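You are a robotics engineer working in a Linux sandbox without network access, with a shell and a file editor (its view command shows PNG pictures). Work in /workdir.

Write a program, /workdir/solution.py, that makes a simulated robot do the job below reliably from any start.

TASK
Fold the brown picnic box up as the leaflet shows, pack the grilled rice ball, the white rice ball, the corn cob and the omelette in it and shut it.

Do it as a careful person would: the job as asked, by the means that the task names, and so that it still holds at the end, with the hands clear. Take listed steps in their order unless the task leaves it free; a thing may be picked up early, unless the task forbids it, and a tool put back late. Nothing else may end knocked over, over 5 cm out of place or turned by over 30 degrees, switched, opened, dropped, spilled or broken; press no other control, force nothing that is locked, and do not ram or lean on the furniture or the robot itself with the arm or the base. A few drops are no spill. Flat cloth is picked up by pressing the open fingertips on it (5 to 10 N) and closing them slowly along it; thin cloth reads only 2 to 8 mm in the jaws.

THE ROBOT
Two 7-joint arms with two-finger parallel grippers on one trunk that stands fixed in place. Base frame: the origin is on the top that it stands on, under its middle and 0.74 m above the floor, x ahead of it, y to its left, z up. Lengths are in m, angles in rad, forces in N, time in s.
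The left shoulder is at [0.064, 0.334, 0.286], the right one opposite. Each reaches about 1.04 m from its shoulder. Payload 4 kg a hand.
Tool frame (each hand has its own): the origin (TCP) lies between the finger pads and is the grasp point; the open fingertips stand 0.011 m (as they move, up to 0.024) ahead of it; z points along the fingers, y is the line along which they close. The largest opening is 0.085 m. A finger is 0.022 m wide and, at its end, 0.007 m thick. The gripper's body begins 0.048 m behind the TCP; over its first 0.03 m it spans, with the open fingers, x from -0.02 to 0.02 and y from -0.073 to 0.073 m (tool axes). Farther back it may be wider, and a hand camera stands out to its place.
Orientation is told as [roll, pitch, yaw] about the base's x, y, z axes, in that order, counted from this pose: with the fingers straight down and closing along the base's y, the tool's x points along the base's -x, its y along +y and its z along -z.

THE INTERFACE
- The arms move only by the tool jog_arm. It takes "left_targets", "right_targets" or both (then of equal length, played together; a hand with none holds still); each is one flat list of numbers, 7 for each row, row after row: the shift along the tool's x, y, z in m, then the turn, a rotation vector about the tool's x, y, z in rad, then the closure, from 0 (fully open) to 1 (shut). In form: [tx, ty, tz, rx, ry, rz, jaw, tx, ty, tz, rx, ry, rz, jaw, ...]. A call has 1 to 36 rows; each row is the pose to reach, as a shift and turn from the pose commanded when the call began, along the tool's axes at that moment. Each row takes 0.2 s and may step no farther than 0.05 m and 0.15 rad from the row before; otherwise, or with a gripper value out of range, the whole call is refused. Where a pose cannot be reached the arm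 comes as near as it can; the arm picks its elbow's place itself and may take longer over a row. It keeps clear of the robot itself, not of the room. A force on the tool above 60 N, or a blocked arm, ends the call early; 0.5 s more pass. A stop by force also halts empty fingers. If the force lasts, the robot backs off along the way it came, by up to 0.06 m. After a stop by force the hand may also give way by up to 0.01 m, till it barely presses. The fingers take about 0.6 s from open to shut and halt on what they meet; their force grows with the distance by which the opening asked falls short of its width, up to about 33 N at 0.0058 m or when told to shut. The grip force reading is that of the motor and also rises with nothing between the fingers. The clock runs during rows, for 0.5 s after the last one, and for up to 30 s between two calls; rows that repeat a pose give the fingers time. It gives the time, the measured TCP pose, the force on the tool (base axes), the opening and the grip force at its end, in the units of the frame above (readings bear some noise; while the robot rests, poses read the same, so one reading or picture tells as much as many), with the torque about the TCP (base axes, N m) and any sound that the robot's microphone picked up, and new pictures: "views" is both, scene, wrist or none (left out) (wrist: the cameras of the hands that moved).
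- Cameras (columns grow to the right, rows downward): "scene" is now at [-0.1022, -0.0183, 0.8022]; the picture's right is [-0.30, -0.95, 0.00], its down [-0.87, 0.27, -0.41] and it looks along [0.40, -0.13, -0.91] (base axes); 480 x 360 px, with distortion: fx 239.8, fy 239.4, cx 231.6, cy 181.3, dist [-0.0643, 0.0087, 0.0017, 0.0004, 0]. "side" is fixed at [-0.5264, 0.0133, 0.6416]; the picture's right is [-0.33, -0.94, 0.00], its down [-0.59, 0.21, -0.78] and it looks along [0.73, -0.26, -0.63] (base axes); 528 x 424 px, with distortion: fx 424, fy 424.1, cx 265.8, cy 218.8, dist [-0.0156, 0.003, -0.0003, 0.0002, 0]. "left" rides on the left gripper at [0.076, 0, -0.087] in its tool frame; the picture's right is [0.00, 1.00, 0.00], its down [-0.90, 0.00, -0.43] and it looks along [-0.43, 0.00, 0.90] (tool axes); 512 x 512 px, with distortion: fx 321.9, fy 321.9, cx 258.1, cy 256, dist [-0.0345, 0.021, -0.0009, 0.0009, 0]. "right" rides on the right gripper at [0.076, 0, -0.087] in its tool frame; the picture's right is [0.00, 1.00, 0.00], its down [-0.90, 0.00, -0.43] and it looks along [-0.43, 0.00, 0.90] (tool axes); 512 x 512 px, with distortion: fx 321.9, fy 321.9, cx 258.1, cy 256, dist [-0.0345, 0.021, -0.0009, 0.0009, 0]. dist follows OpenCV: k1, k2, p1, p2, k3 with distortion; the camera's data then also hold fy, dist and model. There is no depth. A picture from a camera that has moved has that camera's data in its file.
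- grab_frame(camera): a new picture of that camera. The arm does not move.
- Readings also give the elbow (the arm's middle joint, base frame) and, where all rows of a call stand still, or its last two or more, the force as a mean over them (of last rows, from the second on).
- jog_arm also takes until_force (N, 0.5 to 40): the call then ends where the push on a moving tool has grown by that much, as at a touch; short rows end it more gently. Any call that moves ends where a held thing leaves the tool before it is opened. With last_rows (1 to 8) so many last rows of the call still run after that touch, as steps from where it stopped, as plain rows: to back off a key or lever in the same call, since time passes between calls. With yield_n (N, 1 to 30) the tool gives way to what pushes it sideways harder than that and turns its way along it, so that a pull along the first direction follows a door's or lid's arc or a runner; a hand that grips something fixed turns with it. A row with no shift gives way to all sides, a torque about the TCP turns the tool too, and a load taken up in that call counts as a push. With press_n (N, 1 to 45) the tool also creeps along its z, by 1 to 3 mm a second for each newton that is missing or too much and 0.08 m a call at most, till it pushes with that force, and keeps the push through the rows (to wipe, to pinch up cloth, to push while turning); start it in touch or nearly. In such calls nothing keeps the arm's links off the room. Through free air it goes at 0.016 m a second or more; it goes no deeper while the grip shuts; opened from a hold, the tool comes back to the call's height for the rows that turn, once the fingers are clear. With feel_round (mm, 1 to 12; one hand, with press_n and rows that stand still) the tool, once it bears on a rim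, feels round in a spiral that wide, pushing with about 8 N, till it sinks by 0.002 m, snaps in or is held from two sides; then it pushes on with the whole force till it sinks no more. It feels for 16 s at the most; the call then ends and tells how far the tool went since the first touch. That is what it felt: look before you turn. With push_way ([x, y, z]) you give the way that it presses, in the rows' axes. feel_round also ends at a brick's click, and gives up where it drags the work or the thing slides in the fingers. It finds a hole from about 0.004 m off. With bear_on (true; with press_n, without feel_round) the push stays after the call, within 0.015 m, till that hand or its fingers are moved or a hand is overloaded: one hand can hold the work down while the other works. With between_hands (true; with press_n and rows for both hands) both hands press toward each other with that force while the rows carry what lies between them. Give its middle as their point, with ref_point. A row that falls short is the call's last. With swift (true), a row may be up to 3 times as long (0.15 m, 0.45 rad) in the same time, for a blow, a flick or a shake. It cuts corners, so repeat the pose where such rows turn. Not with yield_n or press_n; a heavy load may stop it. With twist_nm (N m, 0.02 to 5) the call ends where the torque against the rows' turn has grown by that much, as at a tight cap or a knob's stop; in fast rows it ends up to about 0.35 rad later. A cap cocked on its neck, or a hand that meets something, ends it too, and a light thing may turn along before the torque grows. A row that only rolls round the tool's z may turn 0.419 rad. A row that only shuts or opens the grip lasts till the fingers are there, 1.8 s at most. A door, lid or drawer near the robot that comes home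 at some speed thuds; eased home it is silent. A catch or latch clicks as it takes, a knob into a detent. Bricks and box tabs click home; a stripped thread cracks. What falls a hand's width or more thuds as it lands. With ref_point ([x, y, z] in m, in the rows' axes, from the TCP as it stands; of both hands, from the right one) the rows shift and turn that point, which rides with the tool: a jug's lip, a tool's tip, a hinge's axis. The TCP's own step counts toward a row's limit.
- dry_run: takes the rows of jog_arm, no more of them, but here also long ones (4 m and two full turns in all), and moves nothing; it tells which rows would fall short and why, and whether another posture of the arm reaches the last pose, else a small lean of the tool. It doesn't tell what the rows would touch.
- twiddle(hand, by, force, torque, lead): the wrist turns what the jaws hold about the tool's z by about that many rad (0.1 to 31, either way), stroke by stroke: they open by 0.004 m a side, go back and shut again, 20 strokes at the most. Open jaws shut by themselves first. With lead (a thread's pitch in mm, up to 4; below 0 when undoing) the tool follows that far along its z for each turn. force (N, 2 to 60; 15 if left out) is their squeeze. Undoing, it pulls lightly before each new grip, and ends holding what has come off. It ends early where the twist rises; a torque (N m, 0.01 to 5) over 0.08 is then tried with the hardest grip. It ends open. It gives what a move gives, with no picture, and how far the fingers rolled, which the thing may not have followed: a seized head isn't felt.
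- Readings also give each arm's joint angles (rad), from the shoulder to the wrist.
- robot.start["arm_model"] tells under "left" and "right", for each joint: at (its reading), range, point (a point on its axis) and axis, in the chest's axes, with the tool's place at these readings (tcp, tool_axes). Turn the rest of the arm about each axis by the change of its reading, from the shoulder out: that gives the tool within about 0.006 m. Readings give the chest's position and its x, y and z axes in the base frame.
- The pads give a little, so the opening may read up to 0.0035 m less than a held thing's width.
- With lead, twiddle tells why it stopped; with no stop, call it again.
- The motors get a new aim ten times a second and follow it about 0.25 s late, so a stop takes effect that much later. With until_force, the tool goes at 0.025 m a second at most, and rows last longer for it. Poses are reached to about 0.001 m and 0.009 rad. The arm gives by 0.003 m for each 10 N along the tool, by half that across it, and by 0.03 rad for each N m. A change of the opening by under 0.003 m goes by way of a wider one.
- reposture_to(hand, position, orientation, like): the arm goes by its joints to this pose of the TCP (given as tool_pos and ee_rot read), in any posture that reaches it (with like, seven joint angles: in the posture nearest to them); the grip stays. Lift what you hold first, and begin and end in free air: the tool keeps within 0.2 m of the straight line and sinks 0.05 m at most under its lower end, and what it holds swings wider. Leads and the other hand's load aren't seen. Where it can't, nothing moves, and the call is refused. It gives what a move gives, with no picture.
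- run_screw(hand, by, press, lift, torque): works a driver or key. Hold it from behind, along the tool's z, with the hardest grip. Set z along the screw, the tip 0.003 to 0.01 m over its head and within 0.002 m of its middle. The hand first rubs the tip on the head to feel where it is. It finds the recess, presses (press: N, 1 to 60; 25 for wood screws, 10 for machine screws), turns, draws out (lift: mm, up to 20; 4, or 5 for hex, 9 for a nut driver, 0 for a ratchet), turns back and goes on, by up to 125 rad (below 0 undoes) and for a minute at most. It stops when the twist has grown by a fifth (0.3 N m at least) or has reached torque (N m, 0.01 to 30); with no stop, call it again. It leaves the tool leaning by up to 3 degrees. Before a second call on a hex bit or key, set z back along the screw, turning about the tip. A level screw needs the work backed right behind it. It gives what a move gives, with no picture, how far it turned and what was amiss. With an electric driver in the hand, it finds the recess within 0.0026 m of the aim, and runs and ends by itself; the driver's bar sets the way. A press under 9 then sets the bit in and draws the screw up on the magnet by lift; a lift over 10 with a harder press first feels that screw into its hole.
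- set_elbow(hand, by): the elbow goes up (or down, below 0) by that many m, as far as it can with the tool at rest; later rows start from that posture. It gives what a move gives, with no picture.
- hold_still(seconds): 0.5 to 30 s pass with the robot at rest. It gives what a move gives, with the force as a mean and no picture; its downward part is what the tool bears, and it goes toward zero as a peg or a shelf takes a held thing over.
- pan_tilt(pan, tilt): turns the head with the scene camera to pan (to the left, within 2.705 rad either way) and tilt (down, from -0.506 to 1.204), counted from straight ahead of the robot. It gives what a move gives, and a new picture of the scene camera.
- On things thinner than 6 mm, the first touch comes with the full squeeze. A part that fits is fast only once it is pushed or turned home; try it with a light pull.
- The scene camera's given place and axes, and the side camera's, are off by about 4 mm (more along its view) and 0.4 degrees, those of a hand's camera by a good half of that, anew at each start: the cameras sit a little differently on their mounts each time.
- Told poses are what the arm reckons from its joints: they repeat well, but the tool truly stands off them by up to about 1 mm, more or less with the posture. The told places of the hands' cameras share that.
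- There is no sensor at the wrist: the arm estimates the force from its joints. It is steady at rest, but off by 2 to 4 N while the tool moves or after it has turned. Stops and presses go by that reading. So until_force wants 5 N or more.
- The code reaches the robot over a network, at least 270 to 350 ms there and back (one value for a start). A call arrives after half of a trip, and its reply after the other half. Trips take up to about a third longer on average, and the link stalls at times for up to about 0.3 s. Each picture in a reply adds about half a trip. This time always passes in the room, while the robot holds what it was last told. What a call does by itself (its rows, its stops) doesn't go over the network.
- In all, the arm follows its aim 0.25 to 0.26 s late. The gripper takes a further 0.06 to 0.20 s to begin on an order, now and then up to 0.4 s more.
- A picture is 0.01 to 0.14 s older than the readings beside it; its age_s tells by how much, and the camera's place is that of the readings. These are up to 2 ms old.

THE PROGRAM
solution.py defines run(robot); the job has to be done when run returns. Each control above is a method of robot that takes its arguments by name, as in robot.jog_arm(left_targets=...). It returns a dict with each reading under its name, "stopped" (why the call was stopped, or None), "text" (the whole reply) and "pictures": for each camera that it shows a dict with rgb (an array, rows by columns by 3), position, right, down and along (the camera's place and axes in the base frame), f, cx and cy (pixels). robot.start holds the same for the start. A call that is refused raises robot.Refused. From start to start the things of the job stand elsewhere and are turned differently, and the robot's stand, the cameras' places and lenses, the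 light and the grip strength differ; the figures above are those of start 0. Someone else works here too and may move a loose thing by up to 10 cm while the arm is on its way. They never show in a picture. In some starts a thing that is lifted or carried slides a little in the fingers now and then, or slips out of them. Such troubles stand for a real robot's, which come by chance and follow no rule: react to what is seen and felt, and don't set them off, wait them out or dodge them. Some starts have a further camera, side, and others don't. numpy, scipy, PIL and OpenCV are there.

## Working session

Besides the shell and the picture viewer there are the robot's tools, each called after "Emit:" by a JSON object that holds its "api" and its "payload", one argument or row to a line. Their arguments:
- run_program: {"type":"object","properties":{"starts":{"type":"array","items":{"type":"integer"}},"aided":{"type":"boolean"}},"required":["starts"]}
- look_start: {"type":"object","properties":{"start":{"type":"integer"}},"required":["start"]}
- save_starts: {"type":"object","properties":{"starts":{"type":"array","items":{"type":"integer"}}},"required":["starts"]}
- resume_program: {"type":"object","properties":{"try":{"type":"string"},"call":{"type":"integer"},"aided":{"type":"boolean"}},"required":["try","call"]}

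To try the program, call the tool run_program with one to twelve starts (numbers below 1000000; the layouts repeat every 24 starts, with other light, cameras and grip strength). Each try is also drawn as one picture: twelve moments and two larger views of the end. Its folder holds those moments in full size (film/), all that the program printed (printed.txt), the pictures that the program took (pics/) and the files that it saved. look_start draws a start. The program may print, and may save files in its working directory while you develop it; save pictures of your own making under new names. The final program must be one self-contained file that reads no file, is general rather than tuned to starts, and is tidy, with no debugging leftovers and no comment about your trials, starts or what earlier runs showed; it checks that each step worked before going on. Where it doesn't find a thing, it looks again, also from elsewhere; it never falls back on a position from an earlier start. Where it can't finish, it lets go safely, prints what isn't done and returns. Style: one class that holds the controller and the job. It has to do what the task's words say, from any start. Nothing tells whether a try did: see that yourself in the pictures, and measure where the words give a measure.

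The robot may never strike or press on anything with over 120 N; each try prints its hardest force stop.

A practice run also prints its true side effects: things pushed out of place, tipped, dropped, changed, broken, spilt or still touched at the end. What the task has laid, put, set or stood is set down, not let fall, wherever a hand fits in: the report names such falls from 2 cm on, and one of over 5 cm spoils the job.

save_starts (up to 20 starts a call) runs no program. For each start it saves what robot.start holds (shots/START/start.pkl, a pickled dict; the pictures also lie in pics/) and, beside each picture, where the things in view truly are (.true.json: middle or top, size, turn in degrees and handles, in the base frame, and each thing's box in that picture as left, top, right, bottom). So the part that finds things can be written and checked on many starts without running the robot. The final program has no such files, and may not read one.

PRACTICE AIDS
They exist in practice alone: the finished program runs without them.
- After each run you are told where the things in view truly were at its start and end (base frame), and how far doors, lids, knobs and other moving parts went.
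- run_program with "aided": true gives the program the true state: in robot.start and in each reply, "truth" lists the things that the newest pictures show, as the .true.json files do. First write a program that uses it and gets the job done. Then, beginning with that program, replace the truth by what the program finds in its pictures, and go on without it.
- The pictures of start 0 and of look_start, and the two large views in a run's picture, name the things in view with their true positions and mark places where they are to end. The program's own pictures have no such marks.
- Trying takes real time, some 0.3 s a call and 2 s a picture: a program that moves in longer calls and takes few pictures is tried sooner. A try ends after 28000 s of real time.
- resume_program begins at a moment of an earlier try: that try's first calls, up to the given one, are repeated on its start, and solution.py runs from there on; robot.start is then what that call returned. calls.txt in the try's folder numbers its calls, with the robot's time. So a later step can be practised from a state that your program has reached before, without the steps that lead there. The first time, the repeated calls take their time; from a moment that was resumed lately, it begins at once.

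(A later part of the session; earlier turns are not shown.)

Emit:
{"api": "run_program", "payload": {
  "starts": [168,169,172,174,175,182,183,184,185,187,190,191]
}}

```text
start 168: the program ran to its end; ended at 1888 s after 689 calls; force stops 0; side effects: none; picture: runs/070_start168/film.png
truly, at the start (base frame, m): brown picnic box middle [0.175, -0.199, 0.002], turned 53.0 degrees; grilled rice ball middle [0.486, -0.29, 0.025], turned 160.0 degrees; brown picnic box inside top [0.174, -0.198, 0.003], turned 53.0 degrees; white rice ball middle [0.359, -0.392, 0.025], turned 122.0 degrees; corn cob middle [0.425, -0.338, 0.026], turned 130.0 degrees; omelette middle [0.3, -0.441, 0.023], turned 136.0 degrees; leaflet middle [0.3, 0.065, 0.133], turned -48.0 degrees; pale serving board middle [0.395, -0.363, 0.006], turned 130.0 degrees; purple wipes tub middle [0.778, -0.509, 0.286], turned -155.0 degrees; lid middle [0.778, -0.509, 0.341], turned -155.0 degrees; brown picnic box right front ear middle [0.333, -0.177, 0.002], turned to -0.0 degrees (shut 90.0, open 0.0); brown picnic box right side middle [0.243, -0.109, 0.002], turned to 0.0 degrees (shut 90.0, open 0.0); brown picnic box inner wall middle [0.311, -0.301, 0.002], turned to -0.0 degrees (shut 90.0, open 0.0); brown picnic box left front ear middle [0.199, -0.356, 0.002], turned to -0.0 degrees (shut 90.0, open 0.0); brown picnic box wall top middle [0.289, -0.284, 0.002], turned to -0.0 degrees (shut 90.0, open 0.0)
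truly, at the end (base frame, m): brown picnic box middle [-0.196, 0.236, 0.002], turned 34.0 degrees; grilled rice ball middle [-0.215, 0.19, 0.016], turned 94.0 degrees; white rice ball middle [-0.197, 0.295, 0.016], turned 94.0 degrees; corn cob middle [-0.145, 0.228, 0.017], turned -177.0 degrees; omelette middle [-0.249, 0.253, 0.014], turned -177.0 degrees
truly, parts that move: brown picnic box right front ear turns from 90 (shut) to 0 (open) degrees: -0 at the start, -78.9 to 97.3 on the way, 89.6 at the end; brown picnic box right side turns from 90 (shut) to 0 (open) degrees: 0 at the start, 0 to 161 on the way, 89.9 at the end; brown picnic box inner wall turns from 90 (shut) to 0 (open) degrees: -0 at the start, -0 to 109.9 on the way, 88.7 at the end; brown picnic box left front ear turns from 90 (shut) to 0 (open) degrees: -0 at the start, -78.8 to 90 on the way, 89.6 at the end; brown picnic box wall top turns from 90 (shut) to 0 (open) degrees: -0 at the start, -0.7 to 97.8 on the way, 90.5 at the end; brown picnic box front wall turns from 90 (shut) to 0 (open) degrees: -0 at the start, -0.1 to 90.5 on the way, 89.4 at the end; brown picnic box back wall turns from 90 (shut) to 0 (open) degrees: -0 at the start, -0.8 to 90.5 on the way, 87.6 at the end; brown picnic box left side turns from 90 (shut) to 0 (open) degrees: 0 at the start, 0 to 161 on the way, 90.7 at the end

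start 169: the program ran to its end; ended at 1090 s after 447 calls; force stops 0; side effects: none; picture: runs/070_start169/film.png
truly, at the start (base frame, m): brown picnic box middle [0.177, -0.175, 0.002], turned 64.0 degrees; grilled rice ball middle [0.447, -0.552, 0.025], turned -1.0 degrees; brown picnic box inside top [0.175, -0.175, 0.003], turned 64.0 degrees; white rice ball middle [0.532, -0.414, 0.025], turned -39.0 degrees; corn cob middle [0.488, -0.487, 0.026], turned -31.0 degrees; omelette middle [0.571, -0.348, 0.023], turned -25.0 degrees; leaflet middle [0.348, 0.077, 0.133], turned -43.0 degrees; pale serving board middle [0.508, -0.454, 0.006], turned -31.0 degrees; brown picnic box right front ear middle [0.327, -0.123, 0.002], turned to -0.0 degrees (shut 90.0, open 0.0); brown picnic box right side middle [0.225, -0.074, 0.002], turned to 0.0 degrees (shut 90.0, open 0.0); brown picnic box wall top middle [0.304, -0.236, 0.002], turned to -0.0 degrees (shut 90.0, open 0.0); brown picnic box front wall middle [0.278, -0.224, 0.002], turned to -0.0 degrees (shut 90.0, open 0.0); brown picnic box inner wall middle [0.33, -0.249, 0.002], turned to -0.0 degrees (shut 90.0, open 0.0); brown picnic box left front ear middle [0.23, -0.325, 0.002], turned to -0.0 degrees (shut 90.0, open 0.0); brown picnic box right back ear middle [0.124, -0.026, 0.002], turned to 0.0 degrees (shut 90.0, open 0.0); purple wipes tub middle [0.849, -0.58, 0.286], turned -155.0 degrees
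truly, at the end (base frame, m): brown picnic box middle [0.407, -0.29, 0.002], turned 75.0 degrees; grilled rice ball middle [0.444, -0.257, 0.016], turned 15.0 degrees; brown picnic box inside top [0.406, -0.29, 0.003], turned 75.0 degrees; white rice ball middle [0.379, -0.24, 0.016], turned -45.0 degrees; corn cob middle [0.43, -0.337, 0.017], turned -15.0 degrees; omelette middle [0.356, -0.316, 0.014], turned -45.0 degrees
truly, parts that move: brown picnic box right front ear turns from 90 (shut) to 0 (open) degrees: -0 at the start, -78.8 to 97.8 on the way, 89.6 at the end; brown picnic box right side turns from 90 (shut) to 0 (open) degrees: 0 at the start, 0 to 161 on the way, 89.9 at the end; brown picnic box wall top turns from 90 (shut) to 0 (open) degrees: -0 at the start, -0.8 to 97.8 on the way, 91 at the end; brown picnic box front wall turns from 90 (shut) to 0 (open) degrees: -0 at the start, -0.1 to 90.5 on the way, 89.4 at the end; brown picnic box inner wall turns from 90 (shut) to 0 (open) degrees: -0 at the start, -0 to 109.8 on the way, 88.2 at the end; brown picnic box left front ear turns from 90 (shut) to 0 (open) degrees: -0 at the start, -78.7 to 91.5 on the way, 89.6 at the end; brown picnic box right back ear turns from 90 (shut) to 0 (open) degrees: 0 at the start, -78.8 to 94.8 on the way, 90 at the end; brown picnic box back wall turns from 90 (shut) to 0 (open) degrees: -0 at the start, -0.8 to 90.5 on the way, 87.5 at the end

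start 172: the program ran to its end; ended at 1267 s after 485 calls; force stops 0; side effects: none; picture: runs/070_start172/film.png
truly, at the start (base frame, m): brown picnic box middle [0.281, -0.35, 0.002], turned 35.0 degrees; grilled rice ball middle [0.601, -0.513, 0.025], turned 152.0 degrees; brown picnic box inside top [0.28, -0.349, 0.003], turned 35.0 degrees; white rice ball middle [0.462, -0.597, 0.025], turned 114.0 degrees; corn cob middle [0.534, -0.552, 0.026], turned 122.0 degrees; omelette middle [0.397, -0.639, 0.023], turned 128.0 degrees; leaflet middle [0.502, -0.132, 0.133], turned -42.0 degrees; brown picnic box inner wall middle [0.378, -0.489, 0.002], turned to -0.0 degrees (shut 90.0, open 0.0); pale serving board middle [0.501, -0.573, 0.006], turned 122.0 degrees; brown picnic box wall top middle [0.362, -0.466, 0.002], turned to -0.0 degrees (shut 90.0, open 0.0); brown picnic box front wall middle [0.345, -0.442, 0.002], turned to -0.0 degrees (shut 90.0, open 0.0); brown picnic box left front ear middle [0.253, -0.507, 0.002], turned to -0.0 degrees (shut 90.0, open 0.0); brown picnic box right back ear middle [0.309, -0.195, 0.002], turned to 0.0 degrees (shut 90.0, open 0.0); brown picnic box right front ear middle [0.437, -0.379, 0.002], turned to -0.0 degrees (shut 90.0, open 0.0); brown picnic box right lid wing middle [0.237, -0.109, 0.002], turned to 0.0 degrees (shut 90.0, open 0.0); brown picnic box right side middle [0.373, -0.286, 0.002], turned to 0.0 degrees (shut 90.0, open 0.0)
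truly, at the end (base frame, m): brown picnic box middle [0.325, -0.427, 0.002], turned 117.0 degrees; grilled rice ball middle [0.371, -0.448, 0.016], turned -152.0 degrees; brown picnic box inside top [0.324, -0.428, 0.003], turned 117.0 degrees; white rice ball middle [0.337, -0.375, 0.016], turned -154.0 degrees; corn cob middle [0.268, -0.412, 0.017], turned -154.0 degrees; omelette middle [0.308, -0.479, 0.014], turned -122.0 degrees
truly, parts that move: brown picnic box inner wall turns from 90 (shut) to 0 (open) degrees: -0 at the start, -0 to 109.6 on the way, 88.6 at the end; brown picnic box wall top turns from 90 (shut) to 0 (open) degrees: -0 at the start, -0.8 to 98.7 on the way, 90.6 at the end; brown picnic box front wall turns from 90 (shut) to 0 (open) degrees: -0 at the start, -0.1 to 90.5 on the way, 89.4 at the end; brown picnic box left front ear turns from 90 (shut) to 0 (open) degrees: -0 at the start, -75.2 to 93.1 on the way, 89.6 at the end; brown picnic box right back ear turns from 90 (shut) to 0 (open) degrees: 0 at the start, -78.9 to 94.8 on the way, 89.5 at the end; brown picnic box right front ear turns from 90 (shut) to 0 (open) degrees: -0 at the start, -78.8 to 91.5 on the way, 89.6 at the end; brown picnic box right lid wing turns from 90 (shut) to 0 (open) degrees: 0 at the start, 0 to 172 on the way, 98.9 at the end; brown picnic box right side turns from 90 (shut) to 0 (open) degrees: 0 at the start, 0 to 161.2 on the way, 90.4 at the end

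start 174: the program ran to its end; ended at 1362 s after 538 calls; force stops 0; side effects: none; picture: runs/070_start174/film.png
truly, at the start (base frame, m): brown picnic box middle [0.162, 0.138, 0.002], turned -177.0 degrees; grilled rice ball middle [-0.004, 0.585, 0.025], turned -81.0 degrees; brown picnic box inside top [0.162, 0.136, 0.003], turned -177.0 degrees; white rice ball middle [0.146, 0.525, 0.025], turned -119.0 degrees; corn cob middle [0.067, 0.556, 0.026], turned -111.0 degrees; omelette middle [0.218, 0.498, 0.023], turned -105.0 degrees; brown picnic box left back ear middle [0.279, 0.032, 0.002], turned to 0.0 degrees (shut 90.0, open 0.0); brown picnic box left side middle [0.274, 0.143, 0.002], turned to 0.0 degrees (shut 90.0, open 0.0); brown picnic box left lid wing middle [0.275, -0.079, 0.002], turned to 0.0 degrees (shut 90.0, open 0.0); brown picnic box back wall middle [0.168, 0.026, 0.002], turned to -0.0 degrees (shut 90.0, open 0.0); brown picnic box left front ear middle [0.269, 0.256, 0.002], turned to -0.0 degrees (shut 90.0, open 0.0); brown picnic box lid middle [0.173, -0.081, 0.002], turned to 0.0 degrees (shut 90.0, open 0.0); brown picnic box front wall middle [0.157, 0.25, 0.002], turned to -0.0 degrees (shut 90.0, open 0.0); brown picnic box lid flap middle [0.178, -0.183, 0.002], turned to 0.0 degrees (shut 90.0, open 0.0); brown picnic box wall top middle [0.155, 0.279, 0.002], turned to -0.0 degrees (shut 90.0, open 0.0); brown picnic box right back ear middle [0.056, 0.021, 0.002], turned to 0.0 degrees (shut 90.0, open 0.0)
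truly, at the end (base frame, m): brown picnic box middle [0.216, 0.122, 0.002], turned 180.0 degrees; grilled rice ball middle [0.18, 0.155, 0.016], turned 178.0 degrees; brown picnic box inside top [0.216, 0.12, 0.003], turned 180.0 degrees; white rice ball middle [0.177, 0.079, 0.016], turned -91.0 degrees; corn cob middle [0.258, 0.157, 0.017], turned 179.0 degrees; omelette middle [0.252, 0.078, 0.014], turned -150.0 degrees
truly, parts that move: brown picnic box left back ear turns from 90 (shut) to 0 (open) degrees: 0 at the start, -72.6 to 92.6 on the way, 89.5 at the end; brown picnic box left side turns from 90 (shut) to 0 (open) degrees: 0 at the start, 0 to 159.1 on the way, 89.9 at the end; brown picnic box left lid wing turns from 90 (shut) to 0 (open) degrees: 0 at the start, 0 to 172 on the way, 99.3 at the end; brown picnic box back wall turns from 90 (shut) to 0 (open) degrees: -0 at the start, -0.6 to 90.5 on the way, 87.5 at the end; brown picnic box left front ear turns from 90 (shut) to 0 (open) degrees: -0 at the start, -72.6 to 92.8 on the way, 89.6 at the end; brown picnic box lid turns from 90 (shut) to 0 (open) degrees: 0 at the start, -0.7 to 91.9 on the way, 91.9 at the end; brown picnic box front wall turns from 90 (shut) to 0 (open) degrees: -0 at the start, -0.2 to 90.4 on the way, 89.4 at the end; brown picnic box lid flap turns from 90 (shut) to 0 (open) degrees: 0 at the start, 0 to 172 on the way, 87.7 at the end

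start 175: the program ran to its end; ended at 2107 s after 828 calls; force stops 0; side effects: none; picture: runs/070_start175/film.png
truly, at the start (base frame, m): brown picnic box middle [0.021, 0.165, 0.002], turned -2.0 degrees; grilled rice ball middle [0.301, -0.321, 0.025], turned 39.0 degrees; brown picnic box inside top [0.021, 0.166, 0.003], turned -2.0 degrees; white rice ball middle [0.277, -0.16, 0.025], turned 1.0 degrees; corn cob middle [0.29, -0.244, 0.026], turned 9.0 degrees; omelette middle [0.264, -0.085, 0.023], turned 15.0 degrees; lid middle [0.34, -0.56, 0.341], turned 160.0 degrees; purple wipes tub middle [0.34, -0.56, 0.286], turned 160.0 degrees; pale serving board middle [0.284, -0.206, 0.006], turned 9.0 degrees; leaflet middle [0.392, 0.284, 0.133], turned -85.0 degrees
truly, at the end (base frame, m): brown picnic box middle [0.035, 0.539, 0.002], turned -55.0 degrees; grilled rice ball middle [0.058, 0.596, 0.016], turned -114.0 degrees; brown picnic box inside top [0.037, 0.54, 0.003], turned -55.0 degrees; white rice ball middle [-0.012, 0.555, 0.016], turned 5.0 degrees; corn cob middle [0.031, 0.485, 0.017], turned -54.0 degrees; omelette middle [0.092, 0.533, 0.014], turned 6.0 degrees; lid middle [0.34, -0.56, 0.341], turned 160.0 degrees; purple wipes tub middle [0.34, -0.56, 0.286], turned 160.0 degrees
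truly, parts that move: brown picnic box right front ear turns from 90 (shut) to 0 (open) degrees: -0 at the start, -78.1 to 90.3 on the way, 89.6 at the end; brown picnic box right side turns from 90 (shut) to 0 (open) degrees: 0 at the start, 0 to 160.8 on the way, 89.7 at the end; brown picnic box front wall turns from 90 (shut) to 0 (open) degrees: -0 at the start, -0 to 90.4 on the way, 89.4 at the end; brown picnic box wall top turns from 90 (shut) to 0 (open) degrees: -0 at the start, -0.5 to 98.4 on the way, 90.4 at the end; brown picnic box inner wall turns from 90 (shut) to 0 (open) degrees: -0 at the start, -0 to 109.1 on the way, 88.8 at the end; brown picnic box right back ear turns from 90 (shut) to 0 (open) degrees: 0 at the start, -78.1 to 93.3 on the way, 89.2 at the end; brown picnic box back wall turns from 90 (shut) to 0 (open) degrees: -0 at the start, -0.9 to 90.5 on the way, 87.6 at the end; brown picnic box left side turns from 90 (shut) to 0 (open) degrees: -0 at the start, -0 to 161.5 on the way, 89.9 at the end
Trying again: an arm will not take the planned posture.
Trying again: an arm will not take the planned posture.
Trying again: an arm will not take the planned posture.
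Trying again: an arm will not take the planned posture.
Trying again: an arm will not take the planned posture.

start 182: the program ran to its end; ended at 1517 s after 550 calls; force stops 0; side effects: none; picture: runs/070_start182/film.png
truly, at the start (base frame, m): brown picnic box middle [0.028, -0.163, 0.002], turned -8.0 degrees; grilled rice ball middle [0.371, -0.582, 0.025], turned 74.0 degrees; brown picnic box inside top [0.028, -0.161, 0.003], turned -8.0 degrees; white rice ball middle [0.261, -0.463, 0.025], turned 36.0 degrees; corn cob middle [0.319, -0.525, 0.026], turned 44.0 degrees; omelette middle [0.207, -0.408, 0.023], turned 50.0 degrees; leaflet middle [0.408, -0.105, 0.133], turned -94.0 degrees; pale serving board middle [0.292, -0.497, 0.006], turned 44.0 degrees; purple wipes tub middle [0.34, -0.86, 0.286], turned 160.0 degrees; lid middle [0.34, -0.86, 0.341], turned 160.0 degrees
truly, at the end (base frame, m): brown picnic box middle [0.185, -0.123, 0.002], turned -3.0 degrees; grilled rice ball middle [0.217, -0.161, 0.016], turned 147.0 degrees; brown picnic box inside top [0.185, -0.121, 0.003], turned -3.0 degrees; white rice ball middle [0.139, -0.149, 0.016], turned 26.0 degrees; corn cob middle [0.149, -0.074, 0.017], turned 56.0 degrees; omelette middle [0.224, -0.086, 0.014], turned -123.0 degrees; lid middle [0.34, -0.86, 0.341], turned 160.0 degrees; purple wipes tub middle [0.34, -0.86, 0.286], turned 160.0 degrees; wooden tissue box middle [0.755, 0.561, 0.409], turned 95.0 degrees
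truly, parts that move: brown picnic box right back ear turns from 90 (shut) to 0 (open) degrees: 0 at the start, -77.2 to 90 on the way, 89.5 at the end; brown picnic box right side turns from 90 (shut) to 0 (open) degrees: 0 at the start, 0 to 160.5 on the way, 90.9 at the end; brown picnic box right lid wing turns from 90 (shut) to 0 (open) degrees: 0 at the start, 0 to 172 on the way, 99.5 at the end; brown picnic box right front ear turns from 90 (shut) to 0 (open) degrees: -0 at the start, -77.2 to 105.2 on the way, 89.6 at the end; brown picnic box back wall turns from 90 (shut) to 0 (open) degrees: -0 at the start, -0.7 to 90.5 on the way, 87.5 at the end; brown picnic box front wall turns from 90 (shut) to 0 (open) degrees: -0 at the start, -0 to 90.4 on the way, 89.5 at the end; brown picnic box lid turns from 90 (shut) to 0 (open) degrees: 0 at the start, -0.6 to 92 on the way, 92 at the end; brown picnic box inner wall turns from 90 (shut) to 0 (open) degrees: -0 at the start, -0 to 109.2 on the way, 87.1 at the end

start 183: the program ran to its end; ended at 1610 s after 582 calls; force stops 0; side effects: none; picture: runs/070_start183/film.png
truly, at the start (base frame, m): brown picnic box middle [0.244, -0.25, 0.002], turned 47.0 degrees; grilled rice ball middle [0.575, -0.385, 0.025], turned 173.0 degrees; brown picnic box inside top [0.243, -0.249, 0.003], turned 47.0 degrees; white rice ball middle [0.474, -0.512, 0.025], turned 135.0 degrees; corn cob middle [0.526, -0.445, 0.026], turned 143.0 degrees; omelette middle [0.428, -0.574, 0.023], turned 149.0 degrees; leaflet middle [0.32, 0.055, 0.133], turned -40.0 degrees; pale serving board middle [0.503, -0.476, 0.006], turned 143.0 degrees; brown picnic box right back ear middle [0.239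, -0.092, 0.002], turned to 0.0 degrees (shut 90.0, open 0.0); brown picnic box right side middle [0.321, -0.168, 0.002], turned to 0.0 degrees (shut 90.0, open 0.0); brown picnic box right lid wing middle [0.151, -0.023, 0.002], turned to 0.0 degrees (shut 90.0, open 0.0); brown picnic box right front ear middle [0.403, -0.245, 0.002], turned to -0.0 degrees (shut 90.0, open 0.0); brown picnic box inner wall middle [0.368, -0.366, 0.002], turned to -0.0 degrees (shut 90.0, open 0.0); brown picnic box wall top middle [0.347, -0.346, 0.002], turned to -0.0 degrees (shut 90.0, open 0.0); brown picnic box back wall middle [0.162, -0.173, 0.002], turned to -0.0 degrees (shut 90.0, open 0.0); brown picnic box left front ear middle [0.25, -0.408, 0.002], turned to -0.0 degrees (shut 90.0, open 0.0)
truly, at the end (base frame, m): brown picnic box middle [0.338, -0.279, 0.002], turned 63.0 degrees; grilled rice ball middle [0.385, -0.258, 0.016], turned 153.0 degrees; brown picnic box inside top [0.337, -0.278, 0.003], turned 63.0 degrees; white rice ball middle [0.347, -0.327, 0.016], turned 123.0 degrees; corn cob middle [0.28, -0.293, 0.017], turned 155.0 degrees; omelette middle [0.319, -0.227, 0.014], turned 123.0 degrees
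truly, parts that move: brown picnic box right back ear turns from 90 (shut) to 0 (open) degrees: 0 at the start, -78.9 to 93.5 on the way, 89.5 at the end; brown picnic box right side turns from 90 (shut) to 0 (open) degrees: 0 at the start, 0 to 161.3 on the way, 90.2 at the end; brown picnic box right lid wing turns from 90 (shut) to 0 (open) degrees: 0 at the start, 0 to 172 on the way, 101.3 at the end; brown picnic box right front ear turns from 90 (shut) to 0 (open) degrees: -0 at the start, -78.9 to 92.7 on the way, 89.6 at the end; brown picnic box inner wall turns from 90 (shut) to 0 (open) degrees: -0 at the start, -0 to 109.7 on the way, 90.4 at the end; brown picnic box wall top turns from 90 (shut) to 0 (open) degrees: -0 at the start, -0.6 to 98 on the way, 88.8 at the end; brown picnic box back wall turns from 90 (shut) to 0 (open) degrees: -0 at the start, -0.3 to 90.5 on the way, 87.5 at the end; brown picnic box left front ear turns from 90 (shut) to 0 (open) degrees: -0 at the start, -52.5 to 92.2 on the way, 89.6 at the end
Trying again: the left side has not stayed folded.
Trying again: the right hand was stopped (stopped in row 5 (right hand): the held thing left the tool; the commanded pose is now the measured one).

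start 184: the program ran to its end; ended at 1585 s after 606 calls; force stops 0; side effects: none; picture: runs/070_start184/film.png
truly, at the start (base frame, m): brown picnic box middle [0.19, 0.123, 0.002], turned 6.0 degrees; grilled rice ball middle [0.192, -0.219, 0.025], turned -26.0 degrees; brown picnic box inside top [0.19, 0.125, 0.003], turned 6.0 degrees; white rice ball middle [0.327, -0.129, 0.025], turned -64.0 degrees; corn cob middle [0.257, -0.177, 0.026], turned -56.0 degrees; omelette middle [0.39, -0.086, 0.023], turned -50.0 degrees; leaflet middle [0.445, 0.253, 0.133], turned -92.0 degrees; pale serving board middle [0.289, -0.155, 0.006], turned -56.0 degrees; brown picnic box right front ear middle [0.313, 0.023, 0.002], turned to -0.0 degrees (shut 90.0, open 0.0); brown picnic box right side middle [0.301, 0.135, 0.002], turned to 0.0 degrees (shut 90.0, open 0.0); purple wipes tub middle [0.34, -0.56, 0.286], turned 160.0 degrees; lid middle [0.34, -0.56, 0.341], turned 160.0 degrees; brown picnic box right back ear middle [0.29, 0.246, 0.002], turned to 0.0 degrees (shut 90.0, open 0.0); brown picnic box front wall middle [0.202, 0.012, 0.002], turned to -0.0 degrees (shut 90.0, open 0.0); brown picnic box wall top middle [0.205, -0.017, 0.002], turned to -0.0 degrees (shut 90.0, open 0.0); brown picnic box inner wall middle [0.208, -0.045, 0.002], turned to -0.0 degrees (shut 90.0, open 0.0)
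truly, at the end (base frame, m): brown picnic box middle [0.222, 0.027, 0.002], turned 1.0 degrees; grilled rice ball middle [0.262, -0.004, 0.016], turned -89.0 degrees; brown picnic box inside top [0.222, 0.029, 0.003], turned 1.0 degrees; white rice ball middle [0.186, -0.007, 0.016], turned -179.0 degrees; corn cob middle [0.262, 0.074, 0.017], turned -59.0 degrees; omelette middle [0.187, 0.071, 0.014], turned -29.0 degrees; lid middle [0.34, -0.56, 0.341], turned 160.0 degrees; purple wipes tub middle [0.34, -0.56, 0.286], turned 160.0 degrees
truly, parts that move: brown picnic box right front ear turns from 90 (shut) to 0 (open) degrees: -0 at the start, -48.9 to 90.1 on the way, 89.6 at the end; brown picnic box right side turns from 90 (shut) to 0 (open) degrees: 0 at the start, 0 to 153.8 on the way, 89.6 at the end; brown picnic box right back ear turns from 90 (shut) to 0 (open) degrees: 0 at the start, -55.6 to 90 on the way, 89.4 at the end; brown picnic box front wall turns from 90 (shut) to 0 (open) degrees: -0 at the start, -0.1 to 90.5 on the way, 89.5 at the end; brown picnic box wall top turns from 90 (shut) to 0 (open) degrees: -0 at the start, -0.7 to 98.4 on the way, 91.4 at the end; brown picnic box inner wall turns from 90 (shut) to 0 (open) degrees: -0 at the start, -0 to 106.8 on the way, 87.8 at the end; brown picnic box right lid wing turns from 90 (shut) to 0 (open) degrees: 0 at the start, 0 to 172 on the way, 99.3 at the end; brown picnic box back wall turns from 90 (shut) to 0 (open) degrees: -0 at the start, -0.7 to 90.5 on the way, 87.5 at the end

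start 185: the program ran to its end; ended at 1310 s after 484 calls; force stops 0; side effects: none; picture: runs/070_start185/film.png
truly, at the start (base frame, m): brown picnic box middle [0.054, -0.159, 0.002], turned 0.0 degrees; grilled rice ball middle [0.29, -0.599, 0.025], turned 19.0 degrees; brown picnic box inside top [0.054, -0.157, 0.003], turned 0.0 degrees; white rice ball middle [0.325, -0.44, 0.025], turned -19.0 degrees; corn cob middle [0.308, -0.524, 0.026], turned -11.0 degrees; omelette middle [0.34, -0.365, 0.023], turned -5.0 degrees; leaflet middle [0.463, -0.071, 0.133], turned -96.0 degrees; pale serving board middle [0.315, -0.485, 0.006], turned -11.0 degrees; purple wipes tub middle [0.34, -0.86, 0.286], turned 160.0 degrees; lid middle [0.34, -0.86, 0.341], turned 160.0 degrees; brown picnic box right back ear middle [0.167, -0.048, 0.002], turned to 0.0 degrees (shut 90.0, open 0.0); brown picnic box right side middle [0.167, -0.159, 0.002], turned to 0.0 degrees (shut 90.0, open 0.0); brown picnic box right lid wing middle [0.157, 0.063, 0.002], turned to 0.0 degrees (shut 90.0, open 0.0); brown picnic box right front ear middle [0.166, -0.272, 0.002], turned to -0.0 degrees (shut 90.0, open 0.0); brown picnic box back wall middle [0.055, -0.047, 0.002], turned to -0.0 degrees (shut 90.0, open 0.0); brown picnic box lid middle [0.055, 0.06, 0.002], turned to 0.0 degrees (shut 90.0, open 0.0)
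truly, at the end (base frame, m): brown picnic box middle [0.239, -0.13, 0.002], turned 1.0 degrees; grilled rice ball middle [0.203, -0.165, 0.016], turned 1.0 degrees; brown picnic box inside top [0.239, -0.129, 0.003], turned 1.0 degrees; white rice ball middle [0.274, -0.158, 0.016], turned 30.0 degrees; corn cob middle [0.199, -0.085, 0.017], turned -30.0 degrees; omelette middle [0.278, -0.088, 0.014], turned -59.0 degrees; lid middle [0.34, -0.86, 0.341], turned 160.0 degrees; purple wipes tub middle [0.34, -0.86, 0.286], turned 160.0 degrees
truly, parts that move: brown picnic box right back ear turns from 90 (shut) to 0 (open) degrees: 0 at the start, -78.9 to 93.8 on the way, 89.5 at the end; brown picnic box right side turns from 90 (shut) to 0 (open) degrees: 0 at the start, 0 to 161.1 on the way, 89.9 at the end; brown picnic box right lid wing turns from 90 (shut) to 0 (open) degrees: 0 at the start, 0 to 172 on the way, 99.6 at the end; brown picnic box right front ear turns from 90 (shut) to 0 (open) degrees: -0 at the start, -78.9 to 90 on the way, 89.6 at the end; brown picnic box back wall turns from 90 (shut) to 0 (open) degrees: -0 at the start, -0.8 to 90.5 on the way, 87.5 at the end; brown picnic box lid turns from 90 (shut) to 0 (open) degrees: 0 at the start, -0.7 to 91.8 on the way, 91.8 at the end; brown picnic box left side turns from 90 (shut) to 0 (open) degrees: 0 at the start, 0 to 161.1 on the way, 91.1 at the end; brown picnic box front wall turns from 90 (shut) to 0 (open) degrees: -0 at the start, -0.1 to 90.5 on the way, 89.4 at the end

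start 187: the program ran to its end; ended at 1293 s after 502 calls; force stops 0; side effects: none; picture: runs/070_start187/film.png
truly, at the start (base frame, m): brown picnic box middle [0.216, -0.261, 0.002], turned 53.0 degrees; grilled rice ball middle [0.406, -0.591, 0.025], turned 1.0 degrees; brown picnic box inside top [0.214, -0.26, 0.003], turned 53.0 degrees; white rice ball middle [0.487, -0.45, 0.025], turned -37.0 degrees; corn cob middle [0.445, -0.524, 0.026], turned -29.0 degrees; omelette middle [0.523, -0.382, 0.023], turned -23.0 degrees; leaflet middle [0.403, -0.057, 0.133], turned -42.0 degrees; pale serving board middle [0.464, -0.49, 0.006], turned -29.0 degrees; brown picnic box right side middle [0.283, -0.171, 0.002], turned to 0.0 degrees (shut 90.0, open 0.0); brown picnic box right back ear middle [0.194, -0.104, 0.002], turned to 0.0 degrees (shut 90.0, open 0.0); brown picnic box right front ear middle [0.373, -0.239, 0.002], turned to -0.0 degrees (shut 90.0, open 0.0); brown picnic box inner wall middle [0.351, -0.363, 0.002], turned to -0.0 degrees (shut 90.0, open 0.0); brown picnic box wall top middle [0.329, -0.346, 0.002], turned to -0.0 degrees (shut 90.0, open 0.0); brown picnic box right lid wing middle [0.099, -0.046, 0.002], turned to 0.0 degrees (shut 90.0, open 0.0); brown picnic box left front ear middle [0.238, -0.418, 0.002], turned to -0.0 degrees (shut 90.0, open 0.0); brown picnic box back wall middle [0.126, -0.194, 0.002], turned to -0.0 degrees (shut 90.0, open 0.0)
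truly, at the end (base frame, m): brown picnic box middle [0.359, -0.33, 0.002], turned 152.0 degrees; grilled rice ball middle [0.341, -0.276, 0.016], turned 34.0 degrees; brown picnic box inside top [0.359, -0.331, 0.003], turned 152.0 degrees; white rice ball middle [0.37, -0.388, 0.016], turned -28.0 degrees; corn cob middle [0.302, -0.352, 0.017], turned -28.0 degrees; omelette middle [0.406, -0.321, 0.014], turned 32.0 degrees
truly, parts that move: brown picnic box right side turns from 90 (shut) to 0 (open) degrees: 0 at the start, 0 to 161.2 on the way, 90.1 at the end; brown picnic box right back ear turns from 90 (shut) to 0 (open) degrees: 0 at the start, -78.9 to 90 on the way, 89.5 at the end; brown picnic box right front ear turns from 90 (shut) to 0 (open) degrees: -0 at the start, -78.9 to 124.8 on the way, 89.6 at the end; brown picnic box inner wall turns from 90 (shut) to 0 (open) degrees: -0 at the start, -0 to 108.9 on the way, 89 at the end; brown picnic box wall top turns from 90 (shut) to 0 (open) degrees: -0 at the start, -0.8 to 98.5 on the way, 90.2 at the end; brown picnic box right lid wing turns from 90 (shut) to 0 (open) degrees: 0 at the start, 0 to 172 on the way, 100.8 at the end; brown picnic box left front ear turns from 90 (shut) to 0 (open) degrees: -0 at the start, -74.9 to 102.2 on the way, 89.6 at the end; brown picnic box back wall turns from 90 (shut) to 0 (open) degrees: -0 at the start, -1.1 to 90.5 on the way, 87.5 at the end

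start 190: the program ran to its end; ended at 2032 s after 739 calls; force stops 0; side effects: none; picture: runs/070_start190/film.png
truly, at the start (base frame, m): brown picnic box middle [0.191, -0.254, 0.002], turned 46.0 degrees; grilled rice ball middle [0.297, -0.505, 0.025], turned -17.0 degrees; brown picnic box inside top [0.19, -0.253, 0.003], turned 46.0 degrees; white rice ball middle [0.417, -0.395, 0.025], turned -55.0 degrees; corn cob middle [0.355, -0.453, 0.026], turned -47.0 degrees; omelette middle [0.472, -0.342, 0.023], turned -41.0 degrees; pale serving board middle [0.383, -0.427, 0.006], turned -47.0 degrees; brown picnic box inner wall middle [0.313, -0.372, 0.002], turned to -0.0 degrees (shut 90.0, open 0.0); leaflet middle [0.284, 0.047, 0.133], turned -47.0 degrees; brown picnic box wall top middle [0.292, -0.353, 0.002], turned to -0.0 degrees (shut 90.0, open 0.0); brown picnic box front wall middle [0.272, -0.332, 0.002], turned to -0.0 degrees (shut 90.0, open 0.0); brown picnic box right front ear middle [0.35, -0.252, 0.002], turned to -0.0 degrees (shut 90.0, open 0.0); brown picnic box left front ear middle [0.194, -0.413, 0.002], turned to -0.0 degrees (shut 90.0, open 0.0); brown picnic box right side middle [0.269, -0.174, 0.002], turned to 0.0 degrees (shut 90.0, open 0.0); purple wipes tub middle [0.849, -0.58, 0.286], turned -155.0 degrees; lid middle [0.849, -0.58, 0.341], turned -155.0 degrees
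truly, at the end (base frame, m): brown picnic box middle [-0.196, 0.09, 0.002], turned 0.0 degrees; grilled rice ball middle [-0.157, 0.056, 0.016], turned 90.0 degrees; brown picnic box inside top [-0.196, 0.092, 0.003], turned 0.0 degrees; white rice ball middle [-0.232, 0.057, 0.016], turned 0.0 degrees; corn cob middle [-0.236, 0.137, 0.017], turned -121.0 degrees; omelette middle [-0.158, 0.132, 0.014], turned -60.0 degrees
truly, parts that move: brown picnic box inner wall turns from 90 (shut) to 0 (open) degrees: -0 at the start, -0 to 109.7 on the way, 89.4 at the end; brown picnic box wall top turns from 90 (shut) to 0 (open) degrees: -0 at the start, -0.6 to 98.2 on the way, 89.8 at the end; brown picnic box front wall turns from 90 (shut) to 0 (open) degrees: -0 at the start, -0.2 to 90.5 on the way, 89.4 at the end; brown picnic box right front ear turns from 90 (shut) to 0 (open) degrees: -0 at the start, -77.6 to 90.3 on the way, 89.6 at the end; brown picnic box left front ear turns from 90 (shut) to 0 (open) degrees: -0 at the start, -78.9 to 95.2 on the way, 89.6 at the end; brown picnic box right side turns from 90 (shut) to 0 (open) degrees: 0 at the start, 0 to 160.6 on the way, 90 at the end; brown picnic box right back ear turns from 90 (shut) to 0 (open) degrees: 0 at the start, -72.7 to 94.7 on the way, 89.5 at the end; brown picnic box back wall turns from 90 (shut) to 0 (open) degrees: -0 at the start, -1.2 to 90.5 on the way, 87.6 at the end

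start 191: the program ran to its end; ended at 1240 s after 457 calls; force stops 0; side effects: none; picture: runs/070_start191/film.png
truly, at the start (base frame, m): brown picnic box middle [0.22, -0.26, 0.002], turned 52.0 degrees; grilled rice ball middle [0.361, -0.562, 0.025], turned -22.0 degrees; brown picnic box inside top [0.219, -0.259, 0.003], turned 52.0 degrees; white rice ball middle [0.49, -0.463, 0.025], turned -60.0 degrees; corn cob middle [0.423, -0.516, 0.026], turned -52.0 degrees; omelette middle [0.55, -0.415, 0.023], turned -46.0 degrees; leaflet middle [0.346, 0.075, 0.133], turned -44.0 degrees; pale serving board middle [0.453, -0.491, 0.006], turned -52.0 degrees; brown picnic box inner wall middle [0.354, -0.364, 0.002], turned to -0.0 degrees (shut 90.0, open 0.0); brown picnic box right side middle [0.289, -0.171, 0.002], turned to 0.0 degrees (shut 90.0, open 0.0); brown picnic box wall top middle [0.331, -0.346, 0.002], turned to -0.0 degrees (shut 90.0, open 0.0); brown picnic box right back ear middle [0.2, -0.103, 0.002], turned to 0.0 degrees (shut 90.0, open 0.0); brown picnic box front wall middle [0.309, -0.329, 0.002], turned to -0.0 degrees (shut 90.0, open 0.0); brown picnic box right front ear middle [0.377, -0.24, 0.002], turned to -0.0 degrees (shut 90.0, open 0.0); brown picnic box left front ear middle [0.24, -0.417, 0.002], turned to -0.0 degrees (shut 90.0, open 0.0); brown picnic box right lid wing middle [0.106, -0.043, 0.002], turned to 0.0 degrees (shut 90.0, open 0.0)
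truly, at the end (base frame, m): brown picnic box middle [0.511, -0.25, 0.002], turned 102.0 degrees; grilled rice ball middle [0.541, -0.201, 0.016], turned -17.0 degrees; brown picnic box inside top [0.509, -0.251, 0.003], turned 102.0 degrees; white rice ball middle [0.551, -0.279, 0.016], turned -77.0 degrees; corn cob middle [0.474, -0.3, 0.017], turned -47.0 degrees; omelette middle [0.463, -0.221, 0.014], turned -18.0 degrees
truly, parts that move: brown picnic box inner wall turns from 90 (shut) to 0 (open) degrees: -0 at the start, -0 to 109.3 on the way, 87.9 at the end; brown picnic box right side turns from 90 (shut) to 0 (open) degrees: 0 at the start, 0 to 161.4 on the way, 91.1 at the end; brown picnic box wall top turns from 90 (shut) to 0 (open) degrees: -0 at the start, -0.7 to 98.8 on the way, 91.3 at the end; brown picnic box right back ear turns from 90 (shut) to 0 (open) degrees: 0 at the start, -78.9 to 92.7 on the way, 89.5 at the end; brown picnic box front wall turns from 90 (shut) to 0 (open) degrees: -0 at the start, -0.3 to 90.5 on the way, 89.5 at the end; brown picnic box right front ear turns from 90 (shut) to 0 (open) degrees: -0 at the start, -78.9 to 91.1 on the way, 89.6 at the end; brown picnic box left front ear turns from 90 (shut) to 0 (open) degrees: -0 at the start, -50.3 to 91.1 on the way, 89.6 at the end; brown picnic box right lid wing turns from 90 (shut) to 0 (open) degrees: 0 at the start, 0 to 172 on the way, 99.4 at the end
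```

```bash
cd /workdir; cp solution.py solution_070.py; ls runs/070_start175 runs/070_start175/film; ls runs/070_start175/pics | tail -5; python3 -c "
from PIL import Image
print(Image.open('runs/070_start175/film.png').size)"; grep -n -i "repost" runs/070_start175/calls.txt | head -60
```

```text
runs/070_start175:
calls.txt
film
film.png
pics
printed.txt
solution.py

runs/070_start175/film:
00_0s.png
01_133s.png
02_296s.png
03_582s.png
04_785s.png
05_1000s.png
06_1206s.png
07_1334s.png
08_1442s.png
09_1645s.png
10_1823s.png
11_2107s.png
815_right.png
850_scene.json
850_scene.png
854_left.json
854_left.png
(1280, 1000)
6:6 29.6 s reposture_to
7:7 31.7 s reposture_to
8:8 33.9 s reposture_to
10:10 36.4 s reposture_to
11:11 38.4 s reposture_to
12:12 40.4 s reposture_to
13:13 43.6 s reposture_to
14:14 46.8 s reposture_to
15:15 49.8 s reposture_to
16:16 52.7 s reposture_to
18:18 63.1 s reposture_to
21:21 88.2 s reposture_to
22:22 90.5 s reposture_to
23:23 92.7 s reposture_to
24:24 95.2 s reposture_to
25:25 97.4 s reposture_to
35:35 133.0 s reposture_to
45:45 153.1 s reposture_to
46:46 158.7 s reposture_to
51:51 168.9 s reposture_to
52:52 171.2 s reposture_to
53:53 174.2 s reposture_to
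54:54 177.2 s reposture_to
55:55 180.2 s reposture_to
56:56 183.0 s reposture_to
57:57 185.7 s reposture_to
76:76 242.3 s reposture_to
77:77 244.4 s reposture_to
78:78 246.3 s reposture_to
79:79 248.3 s reposture_to
80:80 253.6 s reposture_to
94:94 276.0 s reposture_to
95:95 279.2 s reposture_to
96:96 281.3 s reposture_to
97:97 283.4 s reposture_to
98:98 285.2 s reposture_to
99:99 287.0 s reposture_to
119:119 338.3 s reposture_to
120:120 341.5 s reposture_to
121:121 345.2 s reposture_to
136:136 386.6 s reposture_to
137:137 389.1 s reposture_to
138:138 391.6 s reposture_to
139:139 393.6 s reposture_to
140:140 395.5 s reposture_to
141:141 397.3 s reposture_to
151:151 417.2 s reposture_to
161:161 433.0 s reposture_to
162:162 434.6 s reposture_to
163:163 436.8 s reposture_to
164:164 439.1 s reposture_to
165:165 441.3 s reposture_to
166:166 443.5 s reposture_to
167:167 444.6 s reposture_to
168:168 448.5 s reposture_to
169:169 452.5 s reposture_to
183:183 485.3 s reposture_to
184:184 488.9 s reposture_to
185:185 492.5 s reposture_to
186:186 496.1 s reposture_to
```

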